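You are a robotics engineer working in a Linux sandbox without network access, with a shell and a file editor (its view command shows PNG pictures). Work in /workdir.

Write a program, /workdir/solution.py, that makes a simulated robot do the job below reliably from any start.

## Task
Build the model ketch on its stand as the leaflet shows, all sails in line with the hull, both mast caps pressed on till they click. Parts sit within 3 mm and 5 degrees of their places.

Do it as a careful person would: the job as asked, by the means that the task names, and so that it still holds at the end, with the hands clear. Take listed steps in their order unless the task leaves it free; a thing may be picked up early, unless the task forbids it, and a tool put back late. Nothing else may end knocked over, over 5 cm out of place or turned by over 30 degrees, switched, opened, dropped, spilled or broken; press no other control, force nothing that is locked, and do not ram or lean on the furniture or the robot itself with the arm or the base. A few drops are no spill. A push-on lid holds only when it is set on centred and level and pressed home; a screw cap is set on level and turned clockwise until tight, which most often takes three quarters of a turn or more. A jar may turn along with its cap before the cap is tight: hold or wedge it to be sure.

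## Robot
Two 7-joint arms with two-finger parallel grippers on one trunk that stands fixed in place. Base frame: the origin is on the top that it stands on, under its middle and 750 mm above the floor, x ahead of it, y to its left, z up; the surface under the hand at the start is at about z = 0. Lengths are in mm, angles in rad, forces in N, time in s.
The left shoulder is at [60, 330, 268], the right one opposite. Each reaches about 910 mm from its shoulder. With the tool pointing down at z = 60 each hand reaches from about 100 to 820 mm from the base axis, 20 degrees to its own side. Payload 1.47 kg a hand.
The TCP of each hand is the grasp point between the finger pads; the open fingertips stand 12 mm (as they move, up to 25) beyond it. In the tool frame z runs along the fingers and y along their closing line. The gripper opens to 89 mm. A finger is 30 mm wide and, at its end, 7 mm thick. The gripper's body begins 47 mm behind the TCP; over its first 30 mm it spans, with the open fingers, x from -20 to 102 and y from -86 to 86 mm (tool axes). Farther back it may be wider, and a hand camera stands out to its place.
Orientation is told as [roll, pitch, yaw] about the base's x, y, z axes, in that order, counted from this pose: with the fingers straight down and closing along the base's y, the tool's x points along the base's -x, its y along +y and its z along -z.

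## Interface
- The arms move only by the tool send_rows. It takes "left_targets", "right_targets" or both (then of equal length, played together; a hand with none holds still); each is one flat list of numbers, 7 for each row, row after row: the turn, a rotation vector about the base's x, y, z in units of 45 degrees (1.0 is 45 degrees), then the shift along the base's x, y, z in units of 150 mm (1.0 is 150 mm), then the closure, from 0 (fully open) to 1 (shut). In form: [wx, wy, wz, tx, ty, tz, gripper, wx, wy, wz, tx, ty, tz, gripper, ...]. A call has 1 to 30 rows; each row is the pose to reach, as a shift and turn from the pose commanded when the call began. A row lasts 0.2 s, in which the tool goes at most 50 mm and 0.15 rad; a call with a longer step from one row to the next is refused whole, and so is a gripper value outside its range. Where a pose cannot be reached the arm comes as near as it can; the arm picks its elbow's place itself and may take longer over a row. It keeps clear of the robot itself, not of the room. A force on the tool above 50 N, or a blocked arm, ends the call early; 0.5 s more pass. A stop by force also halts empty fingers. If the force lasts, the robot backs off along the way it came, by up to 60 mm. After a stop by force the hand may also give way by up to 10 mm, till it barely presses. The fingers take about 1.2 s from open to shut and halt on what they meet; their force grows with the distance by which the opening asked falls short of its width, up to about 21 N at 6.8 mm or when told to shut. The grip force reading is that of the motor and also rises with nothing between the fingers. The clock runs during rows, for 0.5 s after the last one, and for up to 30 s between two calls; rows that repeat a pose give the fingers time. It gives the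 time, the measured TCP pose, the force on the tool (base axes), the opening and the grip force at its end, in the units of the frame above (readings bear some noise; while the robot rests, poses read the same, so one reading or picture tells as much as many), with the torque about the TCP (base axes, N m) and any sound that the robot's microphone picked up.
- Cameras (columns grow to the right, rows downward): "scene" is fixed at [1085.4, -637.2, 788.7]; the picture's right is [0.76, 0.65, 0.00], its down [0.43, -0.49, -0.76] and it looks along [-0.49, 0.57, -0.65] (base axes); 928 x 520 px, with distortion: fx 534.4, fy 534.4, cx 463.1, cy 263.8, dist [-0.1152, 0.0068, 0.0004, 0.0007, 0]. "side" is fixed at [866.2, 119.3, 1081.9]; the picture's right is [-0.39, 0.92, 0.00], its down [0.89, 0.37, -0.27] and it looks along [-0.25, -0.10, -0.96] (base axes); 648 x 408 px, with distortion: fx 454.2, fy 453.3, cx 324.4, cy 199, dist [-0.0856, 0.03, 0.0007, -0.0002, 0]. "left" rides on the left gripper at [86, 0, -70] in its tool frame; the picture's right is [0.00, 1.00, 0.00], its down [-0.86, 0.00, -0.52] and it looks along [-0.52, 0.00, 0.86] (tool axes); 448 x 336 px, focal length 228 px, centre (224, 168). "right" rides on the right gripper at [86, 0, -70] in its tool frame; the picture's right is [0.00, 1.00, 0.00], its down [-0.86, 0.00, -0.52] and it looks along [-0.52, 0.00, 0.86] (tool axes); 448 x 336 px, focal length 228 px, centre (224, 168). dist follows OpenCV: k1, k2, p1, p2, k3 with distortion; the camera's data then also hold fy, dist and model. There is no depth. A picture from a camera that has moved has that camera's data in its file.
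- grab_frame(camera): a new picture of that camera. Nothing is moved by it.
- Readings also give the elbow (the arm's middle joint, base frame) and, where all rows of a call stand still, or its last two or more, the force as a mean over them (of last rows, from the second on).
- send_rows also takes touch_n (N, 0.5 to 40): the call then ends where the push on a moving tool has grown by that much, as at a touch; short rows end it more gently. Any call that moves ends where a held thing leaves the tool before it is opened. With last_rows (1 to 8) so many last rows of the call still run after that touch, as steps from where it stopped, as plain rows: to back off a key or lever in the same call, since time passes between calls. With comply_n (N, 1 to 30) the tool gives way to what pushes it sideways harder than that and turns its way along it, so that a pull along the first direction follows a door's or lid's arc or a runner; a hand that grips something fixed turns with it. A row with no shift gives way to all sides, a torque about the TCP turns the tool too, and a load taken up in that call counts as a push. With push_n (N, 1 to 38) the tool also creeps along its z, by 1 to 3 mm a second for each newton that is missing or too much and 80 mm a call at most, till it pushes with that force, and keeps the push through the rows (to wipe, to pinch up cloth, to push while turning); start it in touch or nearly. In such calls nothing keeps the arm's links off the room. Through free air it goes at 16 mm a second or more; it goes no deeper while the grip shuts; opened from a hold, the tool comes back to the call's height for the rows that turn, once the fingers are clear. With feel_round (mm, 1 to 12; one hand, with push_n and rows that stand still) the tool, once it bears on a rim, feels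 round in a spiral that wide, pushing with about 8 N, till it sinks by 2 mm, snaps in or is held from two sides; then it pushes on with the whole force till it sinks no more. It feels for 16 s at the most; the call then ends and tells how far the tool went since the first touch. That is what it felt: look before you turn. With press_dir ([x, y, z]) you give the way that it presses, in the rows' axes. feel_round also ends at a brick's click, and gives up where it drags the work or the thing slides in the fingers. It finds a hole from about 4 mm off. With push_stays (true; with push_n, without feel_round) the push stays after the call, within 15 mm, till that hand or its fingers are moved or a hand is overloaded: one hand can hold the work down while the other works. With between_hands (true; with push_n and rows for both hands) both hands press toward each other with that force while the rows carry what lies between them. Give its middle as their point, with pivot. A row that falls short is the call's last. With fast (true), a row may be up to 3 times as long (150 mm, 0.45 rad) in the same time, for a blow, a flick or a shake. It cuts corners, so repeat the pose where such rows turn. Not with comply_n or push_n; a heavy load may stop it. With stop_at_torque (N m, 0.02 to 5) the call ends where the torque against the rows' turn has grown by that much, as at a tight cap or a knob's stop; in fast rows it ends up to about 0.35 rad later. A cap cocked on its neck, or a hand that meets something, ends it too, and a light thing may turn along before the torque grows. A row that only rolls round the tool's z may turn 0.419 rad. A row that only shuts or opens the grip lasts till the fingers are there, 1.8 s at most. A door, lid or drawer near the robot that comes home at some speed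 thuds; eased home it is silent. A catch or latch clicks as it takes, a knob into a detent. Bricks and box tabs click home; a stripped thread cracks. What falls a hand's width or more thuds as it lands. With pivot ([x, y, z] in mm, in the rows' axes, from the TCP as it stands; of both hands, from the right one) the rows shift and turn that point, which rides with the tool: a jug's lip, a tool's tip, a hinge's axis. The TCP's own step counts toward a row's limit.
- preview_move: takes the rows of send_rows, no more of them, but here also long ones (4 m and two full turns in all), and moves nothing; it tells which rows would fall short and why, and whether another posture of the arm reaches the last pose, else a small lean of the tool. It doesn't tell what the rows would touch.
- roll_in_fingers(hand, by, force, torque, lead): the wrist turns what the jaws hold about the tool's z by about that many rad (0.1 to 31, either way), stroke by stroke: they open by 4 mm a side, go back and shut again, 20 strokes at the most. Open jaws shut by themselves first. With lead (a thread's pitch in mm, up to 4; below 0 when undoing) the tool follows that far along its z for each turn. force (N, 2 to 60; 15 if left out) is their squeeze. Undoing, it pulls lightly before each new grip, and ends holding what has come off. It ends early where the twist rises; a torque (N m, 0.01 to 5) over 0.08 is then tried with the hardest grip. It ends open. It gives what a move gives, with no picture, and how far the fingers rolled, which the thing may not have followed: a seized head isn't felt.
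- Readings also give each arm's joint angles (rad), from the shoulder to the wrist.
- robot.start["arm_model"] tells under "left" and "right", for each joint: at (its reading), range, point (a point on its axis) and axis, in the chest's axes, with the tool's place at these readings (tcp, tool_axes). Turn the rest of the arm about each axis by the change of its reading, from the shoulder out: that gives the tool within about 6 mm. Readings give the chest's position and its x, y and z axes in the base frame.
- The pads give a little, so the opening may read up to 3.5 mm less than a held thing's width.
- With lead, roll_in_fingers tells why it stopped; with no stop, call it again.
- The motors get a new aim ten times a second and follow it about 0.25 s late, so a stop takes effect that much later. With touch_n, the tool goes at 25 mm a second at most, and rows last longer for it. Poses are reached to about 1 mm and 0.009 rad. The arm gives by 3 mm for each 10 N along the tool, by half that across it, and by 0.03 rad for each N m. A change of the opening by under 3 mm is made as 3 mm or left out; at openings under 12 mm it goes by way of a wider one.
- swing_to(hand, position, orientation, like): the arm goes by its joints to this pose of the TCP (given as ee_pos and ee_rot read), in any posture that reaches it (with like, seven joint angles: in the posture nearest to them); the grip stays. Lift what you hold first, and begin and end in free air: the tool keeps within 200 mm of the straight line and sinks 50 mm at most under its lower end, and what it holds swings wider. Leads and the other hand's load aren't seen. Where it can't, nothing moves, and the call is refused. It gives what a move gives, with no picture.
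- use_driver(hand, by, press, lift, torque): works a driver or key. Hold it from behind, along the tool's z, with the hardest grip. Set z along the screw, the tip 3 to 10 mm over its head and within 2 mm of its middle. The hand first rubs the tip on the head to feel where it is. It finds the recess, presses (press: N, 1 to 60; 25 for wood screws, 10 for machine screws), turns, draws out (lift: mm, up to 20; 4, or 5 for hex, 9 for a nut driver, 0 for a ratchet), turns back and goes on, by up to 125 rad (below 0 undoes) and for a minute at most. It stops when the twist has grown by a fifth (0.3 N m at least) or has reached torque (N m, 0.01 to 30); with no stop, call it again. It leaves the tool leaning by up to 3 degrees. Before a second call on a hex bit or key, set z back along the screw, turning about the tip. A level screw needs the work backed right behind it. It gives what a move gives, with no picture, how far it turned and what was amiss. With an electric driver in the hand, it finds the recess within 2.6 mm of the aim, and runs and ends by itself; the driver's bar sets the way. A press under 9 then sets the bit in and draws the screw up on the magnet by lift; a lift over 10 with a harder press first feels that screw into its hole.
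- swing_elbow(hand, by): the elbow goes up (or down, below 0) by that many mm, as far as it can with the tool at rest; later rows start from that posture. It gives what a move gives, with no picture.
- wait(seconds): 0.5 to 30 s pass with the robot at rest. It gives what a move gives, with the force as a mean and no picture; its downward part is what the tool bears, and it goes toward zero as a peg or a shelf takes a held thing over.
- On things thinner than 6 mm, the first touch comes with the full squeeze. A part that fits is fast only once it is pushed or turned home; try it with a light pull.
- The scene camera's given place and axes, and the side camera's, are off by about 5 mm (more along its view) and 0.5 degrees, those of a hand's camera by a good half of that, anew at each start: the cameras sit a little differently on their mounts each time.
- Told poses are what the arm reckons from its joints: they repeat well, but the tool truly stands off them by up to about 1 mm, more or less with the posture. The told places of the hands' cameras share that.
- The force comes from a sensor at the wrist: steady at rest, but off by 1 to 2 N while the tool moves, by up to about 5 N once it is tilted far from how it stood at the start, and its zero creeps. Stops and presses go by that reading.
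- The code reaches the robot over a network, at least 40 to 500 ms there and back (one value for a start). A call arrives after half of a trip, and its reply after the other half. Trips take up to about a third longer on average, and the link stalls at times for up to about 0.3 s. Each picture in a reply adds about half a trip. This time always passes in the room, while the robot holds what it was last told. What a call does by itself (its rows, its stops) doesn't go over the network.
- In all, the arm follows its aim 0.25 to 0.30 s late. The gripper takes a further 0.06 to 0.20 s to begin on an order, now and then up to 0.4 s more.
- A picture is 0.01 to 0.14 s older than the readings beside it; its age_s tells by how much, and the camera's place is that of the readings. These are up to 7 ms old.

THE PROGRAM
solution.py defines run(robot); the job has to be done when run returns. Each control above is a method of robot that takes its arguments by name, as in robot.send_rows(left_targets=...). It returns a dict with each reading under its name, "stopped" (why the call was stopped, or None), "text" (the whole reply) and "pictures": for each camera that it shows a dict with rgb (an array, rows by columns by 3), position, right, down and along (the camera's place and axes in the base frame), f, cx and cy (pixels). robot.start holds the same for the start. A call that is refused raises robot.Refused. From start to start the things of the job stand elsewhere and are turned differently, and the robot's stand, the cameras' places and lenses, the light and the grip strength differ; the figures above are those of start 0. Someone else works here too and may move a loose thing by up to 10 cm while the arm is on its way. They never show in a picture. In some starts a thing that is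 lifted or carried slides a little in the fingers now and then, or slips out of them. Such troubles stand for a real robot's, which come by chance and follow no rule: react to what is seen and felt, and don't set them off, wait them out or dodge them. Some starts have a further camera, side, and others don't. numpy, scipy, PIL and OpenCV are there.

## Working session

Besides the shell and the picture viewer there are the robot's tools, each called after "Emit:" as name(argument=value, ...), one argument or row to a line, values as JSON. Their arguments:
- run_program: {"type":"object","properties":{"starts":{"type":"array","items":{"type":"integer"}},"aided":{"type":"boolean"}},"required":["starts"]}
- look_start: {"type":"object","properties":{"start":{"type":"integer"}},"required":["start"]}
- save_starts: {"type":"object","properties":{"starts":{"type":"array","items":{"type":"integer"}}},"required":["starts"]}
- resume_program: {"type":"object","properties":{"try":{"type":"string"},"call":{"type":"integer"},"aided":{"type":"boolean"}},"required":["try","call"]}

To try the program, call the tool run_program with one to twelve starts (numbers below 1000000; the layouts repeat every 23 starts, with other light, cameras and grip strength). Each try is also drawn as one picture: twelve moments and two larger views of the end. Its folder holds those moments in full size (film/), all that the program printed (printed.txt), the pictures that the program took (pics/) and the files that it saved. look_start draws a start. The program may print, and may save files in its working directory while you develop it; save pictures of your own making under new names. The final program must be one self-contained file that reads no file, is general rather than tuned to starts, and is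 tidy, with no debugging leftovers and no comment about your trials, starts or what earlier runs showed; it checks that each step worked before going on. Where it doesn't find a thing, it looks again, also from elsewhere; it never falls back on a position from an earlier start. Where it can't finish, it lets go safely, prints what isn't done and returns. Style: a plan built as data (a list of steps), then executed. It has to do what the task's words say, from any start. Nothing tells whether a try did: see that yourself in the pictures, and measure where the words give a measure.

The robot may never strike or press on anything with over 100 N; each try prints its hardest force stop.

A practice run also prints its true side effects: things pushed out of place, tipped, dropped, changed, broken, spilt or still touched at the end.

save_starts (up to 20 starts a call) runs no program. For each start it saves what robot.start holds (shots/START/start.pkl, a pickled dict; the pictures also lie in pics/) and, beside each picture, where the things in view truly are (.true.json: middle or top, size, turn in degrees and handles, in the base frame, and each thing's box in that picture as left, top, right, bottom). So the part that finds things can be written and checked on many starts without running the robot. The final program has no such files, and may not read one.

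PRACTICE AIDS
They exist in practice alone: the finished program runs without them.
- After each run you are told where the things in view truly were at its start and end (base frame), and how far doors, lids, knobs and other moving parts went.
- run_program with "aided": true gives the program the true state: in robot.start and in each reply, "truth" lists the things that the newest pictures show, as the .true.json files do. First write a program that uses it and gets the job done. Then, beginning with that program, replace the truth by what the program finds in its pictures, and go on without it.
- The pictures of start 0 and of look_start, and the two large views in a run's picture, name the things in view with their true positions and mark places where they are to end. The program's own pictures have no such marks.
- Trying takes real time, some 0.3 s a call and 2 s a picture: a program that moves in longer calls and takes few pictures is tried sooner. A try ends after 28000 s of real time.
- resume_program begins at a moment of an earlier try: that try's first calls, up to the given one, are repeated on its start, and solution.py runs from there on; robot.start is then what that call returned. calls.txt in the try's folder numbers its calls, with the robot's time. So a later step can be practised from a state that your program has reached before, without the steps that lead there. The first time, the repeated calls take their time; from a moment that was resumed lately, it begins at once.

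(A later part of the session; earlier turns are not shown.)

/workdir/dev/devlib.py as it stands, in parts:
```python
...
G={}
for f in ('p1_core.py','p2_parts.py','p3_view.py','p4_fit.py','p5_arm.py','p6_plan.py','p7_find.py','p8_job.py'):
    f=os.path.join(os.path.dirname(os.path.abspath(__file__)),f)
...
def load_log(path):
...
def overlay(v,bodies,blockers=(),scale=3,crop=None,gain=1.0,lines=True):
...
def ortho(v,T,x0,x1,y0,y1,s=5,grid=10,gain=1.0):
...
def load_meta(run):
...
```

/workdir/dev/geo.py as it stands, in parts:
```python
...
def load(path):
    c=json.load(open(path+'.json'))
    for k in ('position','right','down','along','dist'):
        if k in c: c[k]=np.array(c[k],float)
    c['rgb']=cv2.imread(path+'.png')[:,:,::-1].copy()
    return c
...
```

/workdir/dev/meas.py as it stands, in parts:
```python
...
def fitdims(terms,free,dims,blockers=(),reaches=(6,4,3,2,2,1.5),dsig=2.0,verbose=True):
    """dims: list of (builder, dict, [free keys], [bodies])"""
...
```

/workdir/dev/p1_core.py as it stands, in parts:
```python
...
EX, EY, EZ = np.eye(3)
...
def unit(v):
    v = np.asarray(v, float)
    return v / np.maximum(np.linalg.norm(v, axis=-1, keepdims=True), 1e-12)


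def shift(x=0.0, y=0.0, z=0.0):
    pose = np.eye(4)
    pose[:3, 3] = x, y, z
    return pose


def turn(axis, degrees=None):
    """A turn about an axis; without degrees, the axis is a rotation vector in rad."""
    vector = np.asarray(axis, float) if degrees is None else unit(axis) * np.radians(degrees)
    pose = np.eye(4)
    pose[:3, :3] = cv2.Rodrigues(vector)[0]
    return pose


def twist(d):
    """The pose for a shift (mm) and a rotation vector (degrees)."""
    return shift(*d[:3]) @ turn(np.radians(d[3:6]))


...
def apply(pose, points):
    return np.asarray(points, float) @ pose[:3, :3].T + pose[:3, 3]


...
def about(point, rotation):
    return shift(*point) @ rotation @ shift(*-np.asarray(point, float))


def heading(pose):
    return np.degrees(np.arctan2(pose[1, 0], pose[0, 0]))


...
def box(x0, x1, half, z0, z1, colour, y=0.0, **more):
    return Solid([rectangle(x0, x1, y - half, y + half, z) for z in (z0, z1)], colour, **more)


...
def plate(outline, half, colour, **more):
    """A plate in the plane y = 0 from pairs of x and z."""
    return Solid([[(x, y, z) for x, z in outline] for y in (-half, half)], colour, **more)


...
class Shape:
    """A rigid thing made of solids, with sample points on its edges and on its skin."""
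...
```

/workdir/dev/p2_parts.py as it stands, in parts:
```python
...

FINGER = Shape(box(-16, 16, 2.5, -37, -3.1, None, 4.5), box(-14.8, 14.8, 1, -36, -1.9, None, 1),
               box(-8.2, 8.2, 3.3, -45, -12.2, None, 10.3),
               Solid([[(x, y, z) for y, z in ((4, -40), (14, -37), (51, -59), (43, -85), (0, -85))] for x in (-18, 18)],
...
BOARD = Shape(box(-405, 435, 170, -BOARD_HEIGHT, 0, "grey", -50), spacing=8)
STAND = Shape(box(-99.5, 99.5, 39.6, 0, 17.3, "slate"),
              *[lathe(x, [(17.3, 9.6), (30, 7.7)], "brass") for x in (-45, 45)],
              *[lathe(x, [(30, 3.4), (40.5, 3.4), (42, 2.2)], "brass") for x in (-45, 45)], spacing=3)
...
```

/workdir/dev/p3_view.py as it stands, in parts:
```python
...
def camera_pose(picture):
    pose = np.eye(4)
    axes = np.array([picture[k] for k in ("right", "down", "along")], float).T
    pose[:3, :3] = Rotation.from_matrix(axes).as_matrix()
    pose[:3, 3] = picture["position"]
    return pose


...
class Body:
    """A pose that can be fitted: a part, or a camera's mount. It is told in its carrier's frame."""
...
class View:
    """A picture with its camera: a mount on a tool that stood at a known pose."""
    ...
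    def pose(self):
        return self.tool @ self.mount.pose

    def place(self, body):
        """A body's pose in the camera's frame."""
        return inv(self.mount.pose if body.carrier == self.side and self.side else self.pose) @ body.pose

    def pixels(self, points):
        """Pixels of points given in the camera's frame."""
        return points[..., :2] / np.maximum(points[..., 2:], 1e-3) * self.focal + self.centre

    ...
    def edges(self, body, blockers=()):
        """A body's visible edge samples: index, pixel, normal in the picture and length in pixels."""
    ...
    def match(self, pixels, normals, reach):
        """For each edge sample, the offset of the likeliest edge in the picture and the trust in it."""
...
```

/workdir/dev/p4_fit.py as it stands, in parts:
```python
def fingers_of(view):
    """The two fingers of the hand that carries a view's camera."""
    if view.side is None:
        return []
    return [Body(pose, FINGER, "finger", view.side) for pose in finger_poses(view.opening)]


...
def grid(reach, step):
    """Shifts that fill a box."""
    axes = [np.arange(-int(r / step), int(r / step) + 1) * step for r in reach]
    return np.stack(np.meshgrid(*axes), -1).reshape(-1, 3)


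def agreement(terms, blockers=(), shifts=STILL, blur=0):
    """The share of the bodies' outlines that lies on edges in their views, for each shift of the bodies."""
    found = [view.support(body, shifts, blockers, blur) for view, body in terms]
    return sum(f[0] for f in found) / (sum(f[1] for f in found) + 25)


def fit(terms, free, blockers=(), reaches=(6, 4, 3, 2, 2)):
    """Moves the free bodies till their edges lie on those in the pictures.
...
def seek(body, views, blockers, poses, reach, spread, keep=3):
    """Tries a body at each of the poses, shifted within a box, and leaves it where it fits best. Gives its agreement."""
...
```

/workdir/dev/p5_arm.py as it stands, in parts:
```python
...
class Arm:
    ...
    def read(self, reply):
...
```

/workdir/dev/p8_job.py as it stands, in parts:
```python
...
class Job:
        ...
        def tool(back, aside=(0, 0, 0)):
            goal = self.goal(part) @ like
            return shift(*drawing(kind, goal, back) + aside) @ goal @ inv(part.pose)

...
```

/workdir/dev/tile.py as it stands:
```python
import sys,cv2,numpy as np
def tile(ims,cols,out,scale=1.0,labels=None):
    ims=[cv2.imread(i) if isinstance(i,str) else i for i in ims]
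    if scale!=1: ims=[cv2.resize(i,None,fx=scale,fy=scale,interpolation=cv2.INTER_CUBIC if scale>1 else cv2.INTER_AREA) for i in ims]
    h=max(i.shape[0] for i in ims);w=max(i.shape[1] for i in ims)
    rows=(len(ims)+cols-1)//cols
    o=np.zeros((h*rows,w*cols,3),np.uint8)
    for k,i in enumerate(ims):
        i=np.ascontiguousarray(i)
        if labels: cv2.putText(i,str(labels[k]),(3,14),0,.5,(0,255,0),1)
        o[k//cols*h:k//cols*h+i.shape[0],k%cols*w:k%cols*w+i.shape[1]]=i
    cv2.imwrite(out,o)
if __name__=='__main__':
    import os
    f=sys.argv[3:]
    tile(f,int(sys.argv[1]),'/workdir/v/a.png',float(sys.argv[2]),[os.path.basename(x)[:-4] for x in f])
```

View /workdir/v/a.png

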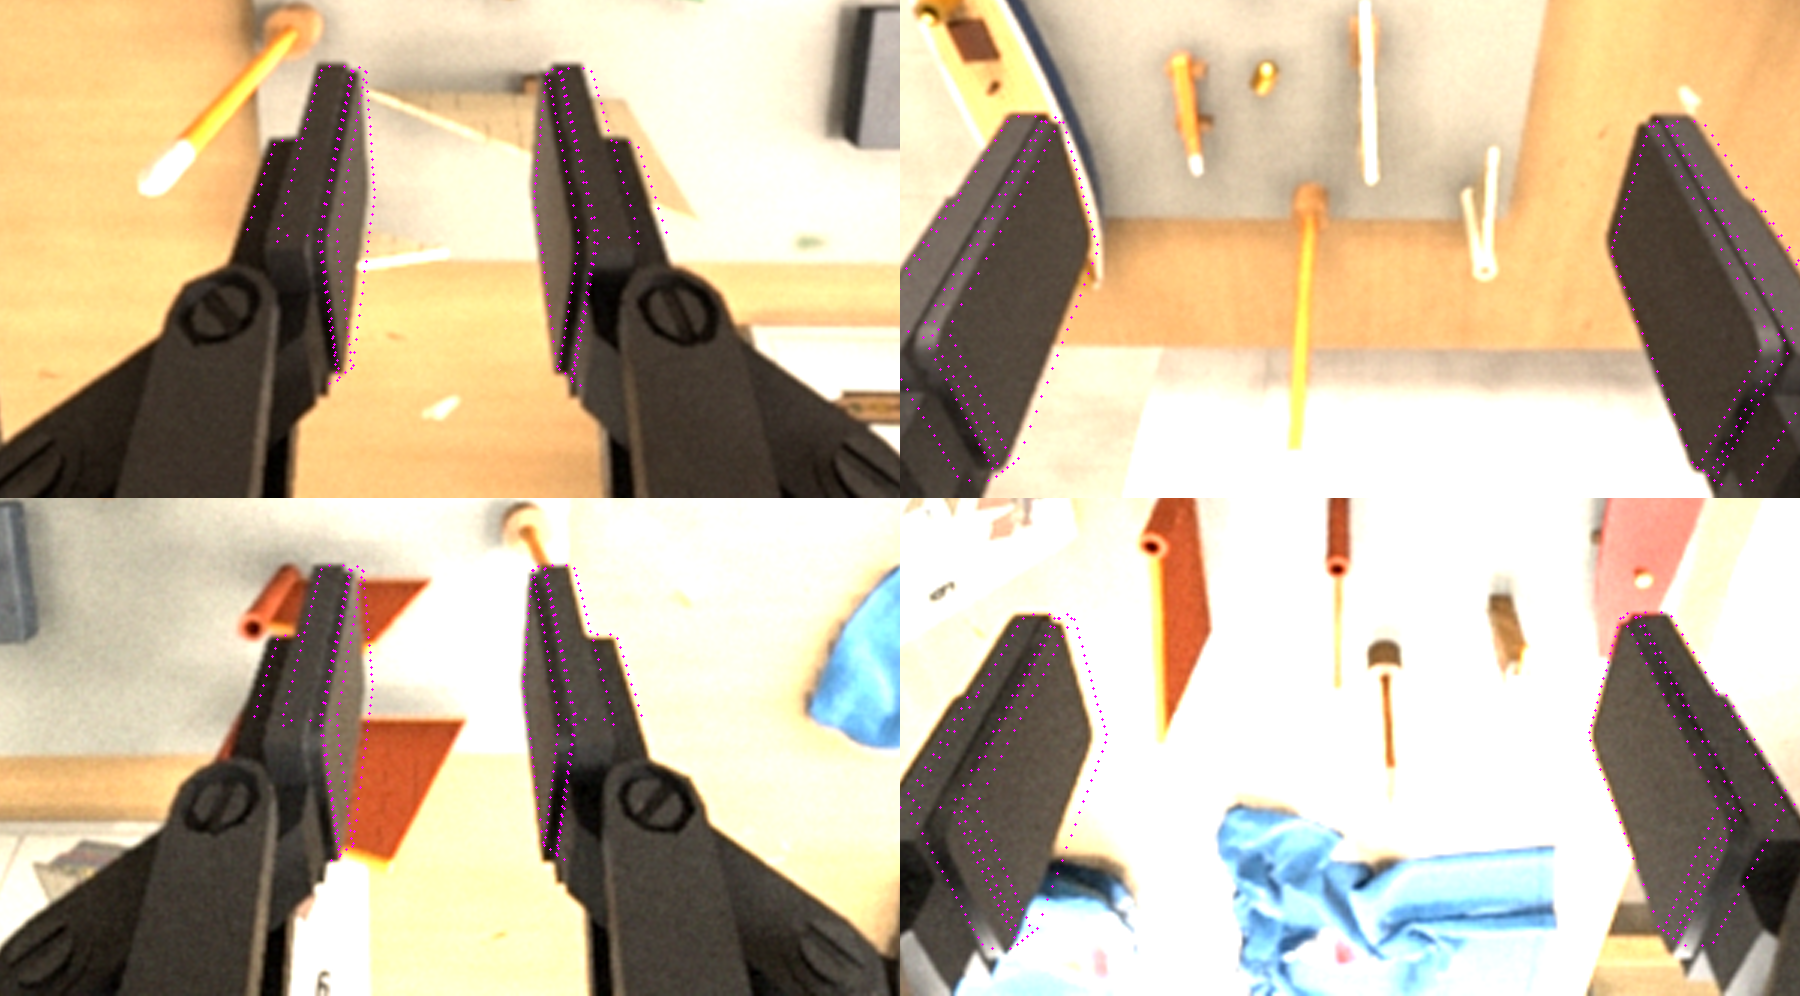

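```bash
cd /workdir/dev; cat > t7.py <<'E'
from devlib import *
from scipy.optimize import least_squares
def calib(V,stand,told,side,use,pv=0.0,verbose=True,start=None):
    V=[v for v in V if v.side==side];m=V[0].mount
    base=told.copy();s0=stand.pose.copy();tools=[v.tool.copy() for v in V]
    n=len(V)
    sig=np.r_[3,3,3,.4,.4,.4, 1.5,1.5,use.get('z',.01),.3, use.get('f',1e-4),use.get('c',1e-3),use.get('c',1e-3),[use.get('t',1e-3)]*3,np.tile([pv+1e-3]*3+[pv/12+1e-4]*3,n)]
    x=np.zeros(len(sig))
    if start is not None: x[:6]=start
    fing=[fingers_of(v) for v in V];f0=[[f.pose.copy() for f in ff] for ff in fing]
    def setx(x):
        m.pose=about(base[:3,3],twist(x[:6]))@base
        stand.pose=shift(*x[6:9])@s0@turn(EZ,x[9]+1e-9)
        for k,v in enumerate(V):
            v.focal=np.array([228.1,228.1])*(1+x[10]);v.centre=np.array([223.5,167.5])+x[11:13]
            v.tool=tools[k]@twist(x[16+6*k:22+6*k])@shift(*x[13:16])
    for reach in (5,4,3,2,2):
        setx(x);F=[]
        for k,v in enumerate(V):
            for b in [stand]+fing[k]:
                i,px,nn,l=v.edges(b,[] if b.name=='finger' else fing[k])
                if len(i):
                    o,t=v.match(px,nn,reach);F.append((v,b,b.shape.points[i],px+nn*o[:,None],nn,np.sqrt(t*np.minimum(l,4))))
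        def res(x):
            setx(x)
            return np.concatenate([((v.pixels(apply(v.place(b),p))-t)*nn).sum(1)*w for v,b,p,t,nn,w in F]+[x/sig*1.5])
        r=least_squares(res,x,x_scale=sig,loss='soft_l1',f_scale=.7,max_nfev=6);x=r.x
    setx(x)
    print(side,use,pv,'mount',x[:6],'stand',x[6:10],'f%%%.2f'%(100*x[10]),'c',x[11:13],'t',x[13:16],'fing %.2f stand %.2f'%(agreement([(v,f) for k,v in enumerate(V) for f in fing[k]])[0],agreement([(v,stand) for v in V])[0]))
    if pv: print(x[16:].reshape(-1,6))
    for k,v in enumerate(V): v.tool=tools[k]
    stand.pose=s0
L,V=load_meta('011')
V=V[:12]
st=L[12]['state'];M={s:Body(st['arms'][k][0].copy()) for k,s in enumerate(('left','right'))};told={s:st['arms'][k][1] for k,s in enumerate(('left','right'))}
for v in V: v.mount=M[v.side]
stand=Body(shift(500,-65,11)@turn(EZ,90),STAND,'stand')
S={'left':[-1.57,1.39,3.08,0.36,0.08,-0.06],'right':[1.03,2.35,1.47,0.11,-0.13,0.13]}
for side in M:
    calib(V,stand,told[side],side,{},start=S[side])
    calib(V,stand,told[side],side,dict(z=3),start=S[side])
    calib(V,stand,told[side],side,dict(f=.03),start=S[side])
    calib(V,stand,told[side],side,dict(f=.03,z=3,c=2),start=S[side])
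    calib(V,stand,told[side],side,dict(t=3),start=S[side])
    calib(V,stand,told[side],side,dict(t=3),pv=.6,start=S[side])
E
time python t7.py
```

```text
left {} 0.0 mount [-2.07  0.93  3.17  0.4  -0.02 -0.34] stand [ 0.33 -2.33 -0.   -0.32] f%-0.92 c [ 0. -0.] t [-0. -0. -0.] fing 0.39 stand 0.66
left {'z': 3} 0.0 mount [-1.85  1.    2.84  0.34  0.14 -0.26] stand [ 0.28 -2.61 -2.08 -0.4 ] f%-0.28 c [ 0. -0.] t [ 0. -0. -0.] fing 0.40 stand 0.66
left {'f': 0.03} 0.0 mount [-2.41  1.06  3.94  0.45 -0.03 -0.31] stand [ 0.34 -2.37 -0.   -0.29] f%-1.62 c [-0. -0.] t [-0. -0. -0.] fing 0.39 stand 0.66
left {'f': 0.03, 'z': 3, 'c': 2} 0.0 mount [-1.65  0.84  2.86  0.27  0.9  -0.45] stand [ 0.27 -2.38 -0.57 -0.27] f%-0.81 c [ 0.58 -3.91] t [-0. -0.  0.] fing 0.40 stand 0.67
left {'t': 3} 0.0 mount [-1.81  0.65  2.64  0.18  0.2  -0.37] stand [ 0.29 -2.34  0.   -0.27] f%-0.00 c [ 0. -0.] t [ 0.27 -0.61 -2.64] fing 0.40 stand 0.68
left {'t': 3} 0.6 mount [-1.53  0.92  3.06  0.19 -0.05 -0.22] stand [ 0.13 -2.21 -0.   -0.39] f%-0.00 c [ 0. -0.] t [ 1.   -0.55 -2.16] fing 0.41 stand 0.71
[[ 1.24 -0.02 -0.12 -0.    0.   -0.01]
 [ 1.05  0.06 -0.42 -0.    0.   -0.  ]
 [-0.07  0.27  1.36 -0.01 -0.    0.  ]
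 [-0.46 -0.03  0.28 -0.    0.01  0.01]
 [-0.22 -0.09 -0.71  0.   -0.   -0.  ]
 [-0.04 -0.16  0.09  0.   -0.02 -0.01]]
right {} 0.0 mount [ 0.34  2.3   1.72  0.14 -0.15  0.07] stand [-0.5  -0.27 -0.    0.01] f%-1.00 c [ 0. -0.] t [ 0. -0. -0.] fing 0.36 stand 0.63
right {'z': 3} 0.0 mount [ 0.63  2.23  1.23  0.16 -0.01  0.02] stand [-0.44 -0.15 -1.78  0.06] f%-0.34 c [-0. -0.] t [ 0. -0. -0.] fing 0.38 stand 0.63
right {'f': 0.03} 0.0 mount [-0.12  2.28  2.52  0.11 -0.16  0.09] stand [-0.51 -0.3  -0.   -0.04] f%-1.79 c [ 0. -0.] t [-0. -0. -0.] fing 0.37 stand 0.64
right {'f': 0.03, 'z': 3, 'c': 2} 0.0 mount [ 0.84  2.4   1.34 -0.11  0.95 -0.02] stand [-0.51 -0.52  0.04 -0.03] f%-1.15 c [ 1.28 -4.99] t [-0. -0.  0.] fing 0.38 stand 0.63
right {'t': 3} 0.0 mount [ 0.84  1.91  1.17 -0.08 -0.09 -0.01] stand [-0.42 -0.59  0.    0.04] f%-0.00 c [ 0. -0.] t [ 0.88 -0.73 -2.88] fing 0.38 stand 0.64
right {'t': 3} 0.6 mount [0.69 2.08 0.97 0.03 0.05 0.02] stand [-0.39 -0.15 -0.    0.02] f%-0.00 c [ 0. -0.] t [ 0.41 -0.25 -3.1 ] fing 0.38 stand 0.66
[[-0.01  0.16 -0.03 -0.01  0.    0.  ]
 [ 0.05 -0.08 -0.06 -0.   -0.    0.  ]
 [-0.17 -0.    1.6   0.   -0.01 -0.  ]
 [-0.03 -0.01  0.93  0.03 -0.02 -0.01]
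 [ 0.21 -0.93 -0.58  0.    0.01 -0.02]
 [-0.02  0.3  -0.59  0.01  0.01  0.1 ]]
real	0m14.017s
user	0m27.283s
sys	0m0.092s
```

```bash
cd /workdir/dev; ls ../runs; python - <<'E'
from devlib import *
import glob
for f in sorted(glob.glob('../runs/*/log.pkl')):
    L=pickle.load(open(f,'rb'));print(f,len(L),[ (e['tag'],e['side'][0]) for e in L][:14])
for s in (0,1,7,20,23,24):
    st=pickle.load(open(f'../shots/{s}/start.pkl','rb'));print(s,st['chest position'],st['arm_model']['left']['point'][0],st['pictures']['scene']['f'])
print(pickle.load(open('mounts8.pkl','rb')).keys())
E
cat m8.py
```

```text
003_start0
004_start0
005_start1
006_start7
007_start7
009_start0
010_start2
010_start3
010_start4
011_start20
../runs/005_start1/log.pkl 47 [('blue', 'l'), ('blue', 'l'), ('blue', 'l'), ('blue', 'l'), ('blue', 'l'), ('blue', 'l'), ('blue', 'l'), ('blue', 'l'), ('blue', 'l'), ('blue', 'l'), ('blue', 'l'), ('blue', 'l'), ('blue', 'l'), ('blue', 'l')]
../runs/006_start7/log.pkl 56 [('stand', 'r'), ('stand', 'r'), ('stand', 'r'), ('stand', 'r'), ('stand', 'r'), ('stand', 'r'), ('stand', 'r'), ('stand', 'r'), ('fing', 'r'), ('fing', 'r'), ('fing', 'r'), ('fing', 'r'), ('fing', 'r'), ('fing', 'r')]
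../runs/007_start7/log.pkl 38 [('shut', 'r'), ('shut', 'l'), ('red hull pre', 'r'), ('red hull grip', 'r'), ('red hull lift', 'r'), ('red hull', 'l'), ('red hull', 'l'), ('red hull after', 'r'), ('rudder pre', 'r'), ('rudder grip', 'r'), ('rudder lift', 'r'), ('rudder', 'l'), ('rudder', 'l'), ('rudder after', 'r')]
../runs/009_start0/log.pkl 31 [('stand', 'l'), ('stand', 'l'), ('stand', 'l'), ('stand', 'l'), ('stand', 'l'), ('stand', 'l'), ('stand', 'l'), ('stand', 'l'), ('stand', 'l'), ('stand', 'l'), ('stand', 'r'), ('stand', 'r'), ('stand', 'r'), ('stand', 'r')]
../runs/010_start2/log.pkl 20 [('stand', 'l'), ('stand', 'l'), ('stand', 'l'), ('stand', 'l'), ('stand', 'l'), ('stand', 'l'), ('stand', 'l'), ('stand', 'l'), ('stand', 'l'), ('stand', 'l'), ('stand', 'r'), ('stand', 'r'), ('stand', 'r'), ('stand', 'r')]
../runs/010_start3/log.pkl 20 [('stand', 'l'), ('stand', 'l'), ('stand', 'l'), ('stand', 'l'), ('stand', 'l'), ('stand', 'l'), ('stand', 'l'), ('stand', 'l'), ('stand', 'l'), ('stand', 'l'), ('stand', 'r'), ('stand', 'r'), ('stand', 'r'), ('stand', 'r')]
../runs/010_start4/log.pkl 20 [('stand', 'l'), ('stand', 'l'), ('stand', 'l'), ('stand', 'l'), ('stand', 'l'), ('stand', 'l'), ('stand', 'l'), ('stand', 'l'), ('stand', 'l'), ('stand', 'l'), ('stand', 'r'), ('stand', 'r'), ('stand', 'r'), ('stand', 'r')]
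0 [0.1, 0.1, 268.1] [60.0, 330.0, 0.0] 534.4
1 [0.1, -0.1, 267.9] [60.0, 330.0, 0.0] 533.7
7 [-0.1, -0.1, 268.1] [60.0, 330.0, 0.0] 570.5
20 [0.1, -0.1, 268.1] [60.0, 330.0, 0.0] 533.5
23 [0.0, -0.2, 268.1] [60.0, 330.0, 0.0] 538.2
24 [0.0, 0.1, 268.1] [60.0, 330.0, 0.0] 585.6
from meas import *
np.set_printoptions(precision=2)
sets=[]
SD2=dict(SD)
for path in ('009_start0','010_start2','010_start3','010_start4'):
    L,V,M=load_log(f'../runs/{path}/log.pkl')
    B=L[0]['B']; st=Body(shift(*B+(-50,-15,0))@turn(EZ,90),mk_stand(SD2),'stand')
    vs=[v for v,e in zip(V,L) if e['tag']=='stand']
    t=[(v,st) for v in vs]; told={s:M[s].pose.copy() for s in M}
    fit(t,{st:[2,2,.01,.01,.01,1],M['left']:[3,3,3,.4,.4,.4],M['right']:[3,3,3,.4,.4,.4]},reaches=(8,6,4,3,2,2))
    fit(t,{st:[2,2,.01,.01,.01,1],M['left']:[3,3,3,.4,.4,.4],M['right']:[3,3,3,.4,.4,.4]},reaches=(3,2,2))
    print(path,st.pose[:3,3]-B,heading(st.pose))
    for s in M: print('  ',s,M[s].pose[:3,3]-told[s][:3,3],np.degrees(rotvec(M[s].pose@inv(told[s]))))
    sets.append((L,V,M,st,vs,told))
fitdims([(v,s[3]) for s in sets for v in s[4]],{**{s[3]:[1,1,.01,.01,.01,1] for s in sets},**{m:[2,2,2,.3,.3,.3] for s in sets for m in s[2].values()}},[(mk_stand,SD2,['L','W','H','r0','r1','h1','r2','h2','h3','r3'],[s[3] for s in sets])],reaches=(3,2,2,1.5))
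pickle.dump([{k:m.pose for k,m in s[2].items()} for s in sets],open('mounts8.pkl','wb'))
ims=[]
for L,V,M,st,vs,told in sets:
  for side in M:
    d=dict(FD);fs=[(v,f) for v in vs if v.side==side for f in fingers_of(v)]
    fitdims(fs,{},[(mk_finger,d,['w','t','z','pw','y0','pz','rw','rt','rz'],[f for v,f in fs])],reaches=(6,4,3,2,2),verbose=False)
    print(side,{k:round(x,1) for k,x in d.items()})
    if len(ims)<2:
        for k in (0,2,4): ims.append(overlay(fs[k][0],[fs[k][1],fs[k+1][1]],scale=2,gain=2.2)[340:])
tile(ims,2,'../v/a.png')Traceback (most recent call last):
  File "<stdin>", line 7, in <module>
AttributeError: 'list' object has no attribute 'keys'
```

```bash
cd /workdir/dev; sed -n '1,/stand.pose=s0/p' t7.py > t7lib.py; cat > t8.py <<'E'
from t7lib import *
for path in ('009_start0','010_start2','010_start3','010_start4'):
    L,V,M=load_log(f'../runs/{path}/log.pkl')
    B=L[0]['B']; stand=Body(shift(*B+(-50,-15,0))@turn(EZ,90),STAND,'stand')
    vs=[v for v,e in zip(V,L) if e['tag']=='stand'];told={s:M[s].pose.copy() for s in M}
    print(path,B)
    for s in M:
        terms=[(v,f) for v in vs if v.side==s for f in fingers_of(v)]
        for reach, step, blur in ((8, 1.0, 1.5), (1.6, 0.4, 0)):
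            shifts = grid([reach] * 3, step)
            M[s].pose = shift(*-shifts[agreement(terms, (), shifts, blur).argmax()]) @ M[s].pose
        x0=np.r_[(M[s].pose-told[s])[:3,3],0,0,0];print('  coarse',x0[:3])
        calib(vs,stand,told[s],s,dict(t=3),start=x0)
        calib(vs,stand,told[s],s,dict(t=3,f=.03),start=x0)
E
time python t8.py
```

```text
009_start0 [550. -50.  11.]
  coarse [ 0.4 -1.   1. ]
left {'t': 3} 0.0 mount [ 0.29 -0.9   0.91  0.04 -0.03  0.11] stand [-1.17 -0.31  0.    0.  ] f%-0.00 c [-0. -0.] t [ 0.11  0.41 -3.06] fing 0.40 stand 0.69
left {'t': 3, 'f': 0.03} 0.0 mount [-0.05 -0.89  1.26  0.06  0.01  0.1 ] stand [-1.16 -0.32  0.    0.01] f%-0.62 c [-0. -0.] t [-0.18  0.44 -2.58] fing 0.39 stand 0.68
  coarse [ 5.4 -0.4  2. ]
right {'t': 3} 0.0 mount [ 4.93 -0.75  1.68 -0.07  0.24 -0.24] stand [-0.89  0.14  0.    0.01] f%-0.00 c [-0.  0.] t [ 0.29 -0.38 -3.18] fing 0.39 stand 0.65
right {'t': 3, 'f': 0.03} 0.0 mount [ 4.21 -0.72  2.53 -0.03  0.28 -0.25] stand [-0.9   0.17  0.    0.03] f%-1.33 c [-0. -0.] t [-0.22 -0.33 -2.14] fing 0.38 stand 0.64
010_start2 [ 550. -150.   11.]
  coarse [ 1.4 -1.   1. ]
left {'t': 3} 0.0 mount [ 1.11 -1.09  0.81 -0.17  0.15  0.12] stand [1.6  0.59 0.   0.12] f%-0.01 c [-0.  0.] t [ 0.81 -0.38 -2.35] fing 0.34 stand 0.67
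left {'t': 3, 'f': 0.03} 0.0 mount [ 0.35 -1.05  1.78 -0.18  0.19  0.14] stand [1.61 0.58 0.   0.1 ] f%-1.47 c [-0. -0.] t [ 0.28 -0.41 -1.24] fing 0.34 stand 0.67
  coarse [ 0.4 -2.4  1.6]
right {'t': 3} 0.0 mount [ 0.08 -2.62  1.53  0.01  0.07 -0.16] stand [0.14 0.08 0.01 0.01] f%-0.01 c [0. 0.] t [ 0.59  0.06 -3.13] fing 0.38 stand 0.67
right {'t': 3, 'f': 0.03} 0.0 mount [-0.51 -2.61  2.28  0.04  0.1  -0.18] stand [0.15 0.11 0.02 0.02] f%-1.14 c [0. 0.] t [ 0.15  0.09 -2.25] fing 0.37 stand 0.65
010_start3 [ 600. -150.   11.]
  coarse [-1.   1.4  6.4]
left {'t': 3} 0.0 mount [-1.4   0.81  5.97 -0.34  0.3  -0.01] stand [-0.08 -0.81 -0.    0.01] f%-0.00 c [ 0. -0.] t [ 0.68  0.09 -2.8 ] fing 0.40 stand 0.70
left {'t': 3, 'f': 0.03} 0.0 mount [-2.08  0.79  6.63 -0.35  0.4  -0.03] stand [-0.09 -0.84  0.    0.01] f%-1.29 c [ 0. -0.] t [ 0.05  0.09 -1.8 ] fing 0.39 stand 0.69
  coarse [-3.   2.4  8.4]
right {'t': 3} 0.0 mount [-3.23  1.91  8.04 -0.02  0.14 -0.26] stand [-0.2  -0.31  0.15 -0.  ] f%-0.00 c [0. 0.] t [ 0.32 -0.04 -3.19] fing 0.38 stand 0.67
right {'t': 3, 'f': 0.03} 0.0 mount [-3.61  1.89  8.49 -0.03  0.18 -0.26] stand [-0.22 -0.29  0.09 -0.01] f%-0.80 c [0. 0.] t [-0.06 -0.05 -2.53] fing 0.38 stand 0.67
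010_start4 [ 500. -100.   11.]
  coarse [1. 1. 6.]
left {'t': 3} 0.0 mount [ 1.03  1.67  6.04  0.1  -0.11  0.35] stand [-0.09  1.06 -0.    0.01] f%-0.00 c [-0. -0.] t [-0.22 -0.26 -3.35] fing 0.38 stand 0.68
left {'t': 3, 'f': 0.03} 0.0 mount [0.13 1.68 6.95 0.1  0.03 0.36] stand [-0.09  1.01 -0.    0.  ] f%-1.68 c [-0. -0.] t [-1.18 -0.29 -1.96] fing 0.38 stand 0.67
  coarse [-2.6  1.4  6.8]
right {'t': 3} 0.0 mount [-2.69  1.12  6.61 -0.22  0.06 -0.08] stand [ 0.63 -0.69  0.   -0.19] f%-0.00 c [ 0. -0.] t [ 0.84  0.17 -3.56] fing 0.39 stand 0.70
right {'t': 3, 'f': 0.03} 0.0 mount [-3.1   1.16  7.09 -0.25  0.09 -0.05] stand [ 0.63 -0.7   0.   -0.23] f%-0.85 c [-0. -0.] t [ 0.44  0.12 -2.84] fing 0.39 stand 0.70
real	1m5.532s
user	2m6.423s
sys	0m0.524s
```

```bash
cd /workdir; tail -n 12 runs/011_start20/printed.txt | cut -c1-600; tail -n 4 runs/011_start20/calls.txt | cut -c1-700; ls runs/011_start20/film; python dev/tile.py 2 1 runs/011_start20/film/1[12]*.png
```

```text
    views.append(self.look_at(body, 135 + 0.8 * body.shape.radius, views, arms))
                 ~~~~~~~~~~~~^^^^^^^^^^^^^^^^^^^^^^^^^^^^^^^^^^^^^^^^^^^^^^^^^^
  File "solution.py", line 1102, in look_at
    self.move(arm, pose, 80)
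    ~~~~~~~~~^^^^^^^^^^^^^^^
  File "solution.py", line 1062, in move
    self.travel(arm, goal, opening)
    ~~~~~~~~~~~^^^^^^^^^^^^^^^^^^^^
  File "solution.py", line 1075, in travel
    raise Setback(f"stopped on the way: {stopped}")
<run_path>.Setback: stopped on the way: stopped in row 8 (right hand): the arm was blocked (upper arm on something outside); the commanded pose is now the measured one

61 134.6 s send_rows
62 134.6 s grab_frame
63 135.9 s wait
64 138.0 s send_rows
00_0s.png
01_13s.png
02_20s.png
03_31s.png
04_43s.png
05_61s.png
06_66s.png
07_83s.png
08_101s.png
09_117s.png
10_123s.png
11_138s.png
```

```bash
cd /workdir; python - <<'E'
import pickle,numpy as np
st=pickle.load(open('shots/20/start.pkl','rb'))
print(st['arm_model']['right']); print(st['right_joint angles'],st['right_elbow'])
E
python dev/tile.py 2 0.9 runs/011_start20/film/11*.png shots/20/pics/000_side.png
```

```text
{'at': [0.83147, -0.30264, -0.18012, 2.10155, -0.05428, 1.33867, -2.46964], 'range': [[-3.05433, 3.05433], [-2.02458, 2.05949], [-3.05433, 3.05433], [-0.05236, 3.15905], [-3.05433, 3.05433], [-1.65806, 3.10669], [-3.05433, 3.05433]], 'point': [[60.0, -330.0, 0.0], [60.0, -330.0, 0.0], [1.2, -394.5, 279.7], [41.3, -364.4, 295.1], [318.8, -149.2, 291.5], [318.8, -149.2, 291.5], [378.2, -101.8, 194.5]], 'axis': [[0.0, 0.0, 1.0], [-0.7389, 0.6738, 0.0], [-0.2008, -0.2202, 0.9546], [-0.6117, 0.7893, 0.0534], [0.7615, 0.6058, -0.2304], [-0.6224, 0.7827, 0.0006], [-0.0006, 0.0002, -1.0]], 'slides': [False, False, False, False, False, False, False], 'tcp': [378.1, -101.8, 44.7], 'tool_axes': [[-1.0, 0.0001, 0.0006], [0.0001, 1.0, 0.0002], [-0.0006, 0.0002, -1.0]]}
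[0.831, -0.302, -0.18, 2.101, -0.054, 1.339, -2.47] [41.1, -364.0, 562.9]
```

View /workdir/v/a.png

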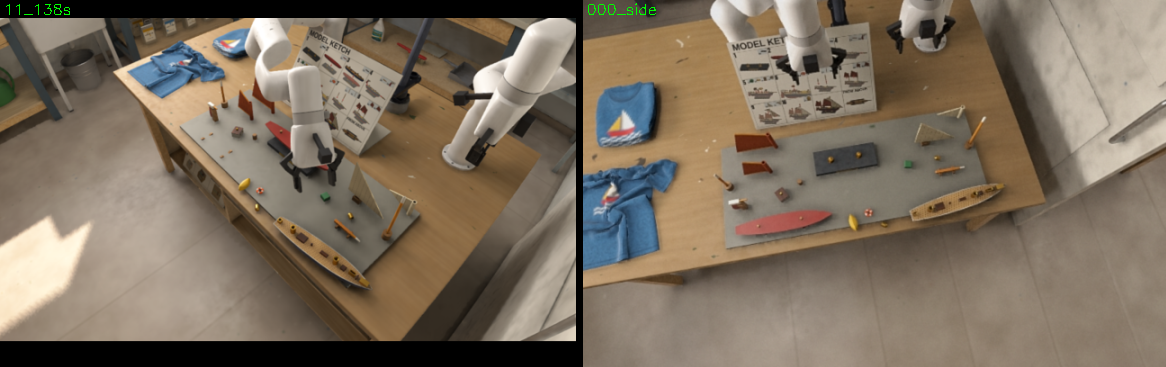

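```bash
cd /workdir/dev; python - <<'E'
import re
s=open('p2_parts.py').read()
s=s.replace('''FINGER = Shape(box(-16, 16, 2.5, -37, -3.1, None, 4.5), box(-14.8, 14.8, 1, -36, -1.9, None, 1),
               box(-8.2, 8.2, 3.3, -45, -12.2, None, 10.3),''','''FINGER = Shape(box(-15.6, 16.4, 2.5, -40, -6.1, None, 4.5), box(-14.4, 15.2, 1, -39, -4.9, None, 1),
               box(-7.8, 8.6, 3.3, -48, -15.2, None, 10.3),''')
open('p2_parts.py','w').write(s)
E
sed -n 1,60p meas.py | grep -n "def fitdims" -A42 | cut -c1-200; grep -n "def fitdims" -A40 meas.py | cut -c1-220 | head -60
```

```text
2:def fitdims(terms,free,dims,blockers=(),reaches=(6,4,3,2,2,1.5),dsig=2.0,verbose=True):
3-    """dims: list of (builder, dict, [free keys], [bodies])"""
4-    bodies=list(free); first=[b.pose.copy() for b in bodies]
5-    piv=[apply(b.pose,b.shape.middle if b.shape else np.zeros(3)) for b in bodies]
6-    keys=[(i,k) for i,(_,d,ks,_) in enumerate(dims) for k in ks]
7-    d0=np.array([dims[i][1][k] for i,k in keys],float)
8-    nb=6*len(bodies)
9-    spread=np.r_[np.concatenate([free[b] for b in bodies]+[[]]),np.full(len(keys),dsig)].astype(float).clip(1e-3)
10-    ch=np.zeros(len(spread))
11-    def sp(k,d): bodies[k].pose=about(piv[k],twist(d))@first[k]
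12-    def setd():
13-        for (i,k),v in zip(keys,d0+ch[nb:]): dims[i][1][k]=float(v)
14-        for mk,d,ks,bs in dims:
15-            s=mk(d)
16-            for b in bs: b.shape=s
17-    setd()
18-    for reach in reaches:
19-        dc=[dims[i][0]({**dims[i][1],k:dims[i][1][k]+.01}).corners for i,k in keys]
20-        H=np.diag(spread**-2);g=ch/spread**2;tot=[]
21-        for v,b in terms:
22-            idx,px,n,l=v.edges(b,[] if b.name=='finger' else [*blockers,*fingers_of(v)])
23-            if not len(idx): continue
24-            off,tr=v.match(px,n,reach); tg=px+n*off[:,None]
25-            def miss(P): return ((v.pixels(apply(v.place(b),P))-tg)*n).sum(1)
26-            P=b.shape.points[idx]; r=miss(P); J=np.zeros((len(r),len(ch)))
27-            for k,bb in enumerate(bodies):
28-                if bb is b or bb is v.mount:
29-                    for j in range(6):
30-                        sp(k,ch[6*k:6*k+6]+.01*np.eye(6)[j]); J[:,6*k+j]=(miss(P)-r)/.01
31-                    sp(k,ch[6*k:6*k+6])
32-            for j,(i,k) in enumerate(keys):
33-                if any(b is x for x in dims[i][3]):
34-                    e=b.shape.ends[idx];s=b.shape.share[idx]
35-                    J[:,nb+j]=(miss(dc[j][e[:,0]]*(1-s)+dc[j][e[:,1]]*s)-r)/.01
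36-            w=.5*tr*np.minimum(l,4)/(1+(r/(.4*reach))**2)**2
37-            H+=J.T@(J*w[:,None]);g=g+J.T@(w*r);tot.append(np.abs(r[tr>.5]))
38-        ch-=np.linalg.solve(H,g)
39-        for k in range(len(bodies)): sp(k,ch[6*k:6*k+6])
40-        setd()
41-    sd=np.sqrt(np.diag(np.linalg.inv(H)))
42-    if verbose:
43-        print('median miss',np.median(np.concatenate(tot)).round(2))
44-        for k,b in enumerate(bodies): print(' ',b.name or 'mount',b.pose[:3,3],'head %.2f'%heading(b.pose),'ch',ch[6*k:6*k+6])
2:def fitdims(terms,free,dims,blockers=(),reaches=(6,4,3,2,2,1.5),dsig=2.0,verbose=True):
3-    """dims: list of (builder, dict, [free keys], [bodies])"""
4-    bodies=list(free); first=[b.pose.copy() for b in bodies]
5-    piv=[apply(b.pose,b.shape.middle if b.shape else np.zeros(3)) for b in bodies]
6-    keys=[(i,k) for i,(_,d,ks,_) in enumerate(dims) for k in ks]
7-    d0=np.array([dims[i][1][k] for i,k in keys],float)
8-    nb=6*len(bodies)
9-    spread=np.r_[np.concatenate([free[b] for b in bodies]+[[]]),np.full(len(keys),dsig)].astype(float).clip(1e-3)
10-    ch=np.zeros(len(spread))
11-    def sp(k,d): bodies[k].pose=about(piv[k],twist(d))@first[k]
12-    def setd():
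13-        for (i,k),v in zip(keys,d0+ch[nb:]): dims[i][1][k]=float(v)
14-        for mk,d,ks,bs in dims:
15-            s=mk(d)
16-            for b in bs: b.shape=s
17-    setd()
18-    for reach in reaches:
19-        dc=[dims[i][0]({**dims[i][1],k:dims[i][1][k]+.01}).corners for i,k in keys]
20-        H=np.diag(spread**-2);g=ch/spread**2;tot=[]
21-        for v,b in terms:
22-            idx,px,n,l=v.edges(b,[] if b.name=='finger' else [*blockers,*fingers_of(v)])
23-            if not len(idx): continue
24-            off,tr=v.match(px,n,reach); tg=px+n*off[:,None]
25-            def miss(P): return ((v.pixels(apply(v.place(b),P))-tg)*n).sum(1)
26-            P=b.shape.points[idx]; r=miss(P); J=np.zeros((len(r),len(ch)))
27-            for k,bb in enumerate(bodies):
28-                if bb is b or bb is v.mount:
29-                    for j in range(6):
30-                        sp(k,ch[6*k:6*k+6]+.01*np.eye(6)[j]); J[:,6*k+j]=(miss(P)-r)/.01
31-                    sp(k,ch[6*k:6*k+6])
32-            for j,(i,k) in enumerate(keys):
33-                if any(b is x for x in dims[i][3]):
34-                    e=b.shape.ends[idx];s=b.shape.share[idx]
35-                    J[:,nb+j]=(miss(dc[j][e[:,0]]*(1-s)+dc[j][e[:,1]]*s)-r)/.01
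36-            w=.5*tr*np.minimum(l,4)/(1+(r/(.4*reach))**2)**2
37-            H+=J.T@(J*w[:,None]);g=g+J.T@(w*r);tot.append(np.abs(r[tr>.5]))
38-        ch-=np.linalg.solve(H,g)
39-        for k in range(len(bodies)): sp(k,ch[6*k:6*k+6])
40-        setd()
41-    sd=np.sqrt(np.diag(np.linalg.inv(H)))
42-    if verbose:
```

```bash
cd /workdir/dev; grep -n "^FINGER" -A2 p2_parts.py | cut -c1-140; cat > t9.py <<'E'
from meas import *
import glob
def mk_leaf(d):
    return Shape(plate([(0,0),(-d['b'],d['h']),(-d['b']-2,d['h']-1),(-3,0)],d['w'],'white'),spacing=8)
def stand_of(s):
    T={}
    for f in glob.glob(f'../shots/{s}/pics/*.true.json'):
        for t in json.load(open(f))['things']: T[t['name']]=t
    m=T['long mast']['centre']
    return shift(round((m[0]+25)/50)*50-50,round((m[1]-395)/50)*50-15,11)@turn(EZ,90)
D=dict(b=130,h=256,w=205);ims=[];sets=[]
for s in (20,0,4,3):
    st=pickle.load(open(f'../shots/{s}/start.pkl','rb'));P=stand_of(s)
    vs=[View(st['pictures'][c],Body(camera_pose(st['pictures'][c]))) for c in ('scene','side') if c in st['pictures']]
    board=Body(P,BOARD);stand=Body(P,STAND)
    for v in vs: fit([(v,board),(v,stand)],{v.mount:(5,5,5,.5,.5,.5)},(),(8,6,4,3,2))
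    leaf=Body(None,mk_leaf(D),'leaf')
    sc=seek(leaf,vs,(),[shift(P[0,3]-180,P[1,3],0)@turn(EZ,a) for a in range(-12,13,2)],(50,100,0),(5,5,.1,.1,.1,2))
    print(s,sc,leaf.pose[:3,3]-P[:3,3],heading(leaf.pose))
    sets.append((vs,leaf,board))
fitdims([(v,l) for vs,l,b in sets for v in vs],{l:(10,10,.1,.1,.1,3) for vs,l,b in sets},[(mk_leaf,D,['b','h','w'],[l for vs,l,b in sets])],reaches=(10,8,6,4,3,2),dsig=15)
print(D)
tile([overlay(v,[l,b],scale=1,crop=(440,330)) for vs,l,b in sets for v in vs],4,'../v/a.png')
E
python t9.py
```

```text
14:FINGER = Shape(box(-15.6, 16.4, 2.5, -40, -6.1, None, 4.5), box(-14.4, 15.2, 1, -39, -4.9, None, 1),
15-               box(-7.8, 8.6, 3.3, -48, -15.2, None, 10.3),
16-               Solid([[(x, y, z) for y, z in ((4, -40), (14, -37), (51, -59), (43, -85), (0, -85))] for x in (-18, 18)],
--
18:FINGER_BULK = Shape(box(-15.5, 15.5, 3.5, -45, 0, None, 3.5), *FINGER.solids[2:])
19-PALM = Shape(Solid([rectangle(-24, 24, -50, 50, -45), rectangle(-38, 38, -50, 50, -150)]),
20-             lathe(0, [(-292, 38), (-150, 38)], None),
20 0.2591943856061695 [-172.77  -67.91  -10.96] -0.44352595189544664
0 0.2654009302730267 [-162.63  -46.14  -11.  ] 3.63601268292127
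4 0.25728951373367703 [-179.03   42.46  -10.97] 0.2638089094959955
3 0.28159299109485164 [-203.23  -13.02  -10.99] -3.10935809397573
median miss 0.69
  leaf [ 326.56 -137.02    0.13] head -0.46 ch [-0.78 -3.89  0.03 -0.09 -0.05 -0.02]
  leaf [ 332.97 -111.68   -0.  ] head 3.38 ch [-4.45 -0.49 -0.02  0.11 -0.01 -0.26]
  leaf [267.62 -77.23   0.01] head -0.17 ch [-3.33 -3.99 -0.01 -0.08  0.01 -0.43]
  leaf [ 344.52 -179.28    0.04] head -2.46 ch [-2.24 -1.72  0.04 -0.13  0.02  0.65]
  b=128.40?, h=254.35?, w=208.50
{'b': 128.4015453760268, 'h': 254.35020666462364, 'w': 208.4999432167219}
```

View /workdir/v/a.png

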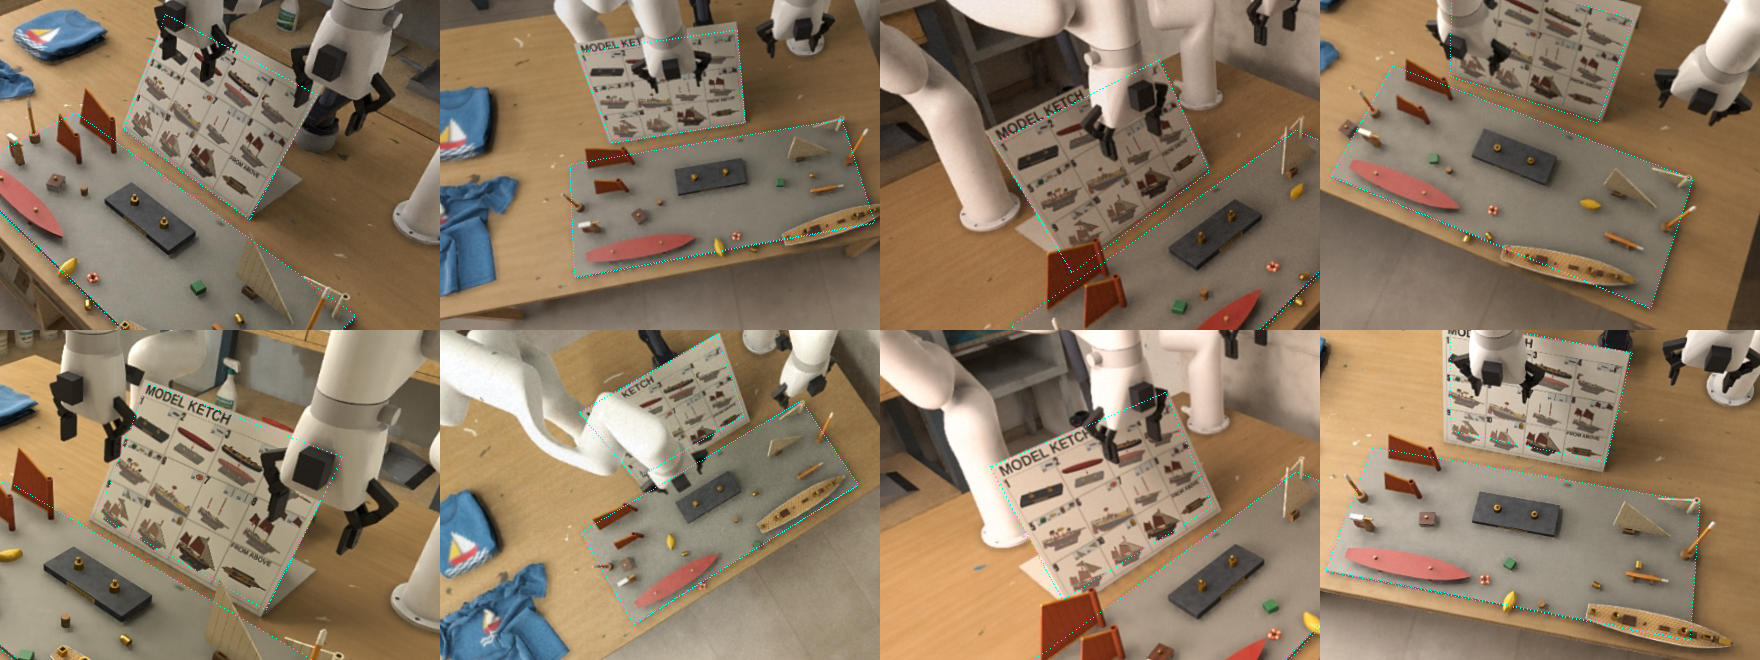

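```bash
cd /workdir/dev; cat >> t9.py <<'E'
a=np.degrees(np.arctan2(D['h'],D['b']))
F=np.eye(4);F[:3,0]=EY;F[:3,1]=unit([-D['b'],0,D['h']]);F[:3,2]=np.cross(F[:3,0],F[:3,1])
tile([ortho(vs[k],l.pose@F,-240,240,-30,330,s=1.8,grid=20) for (vs,l,b),k in zip([sets[0],sets[1],sets[0],sets[2]],(1,0,0,0))],2,'../v/a.png')
E
python t9.py >/dev/null
```

```text
(no output)
```

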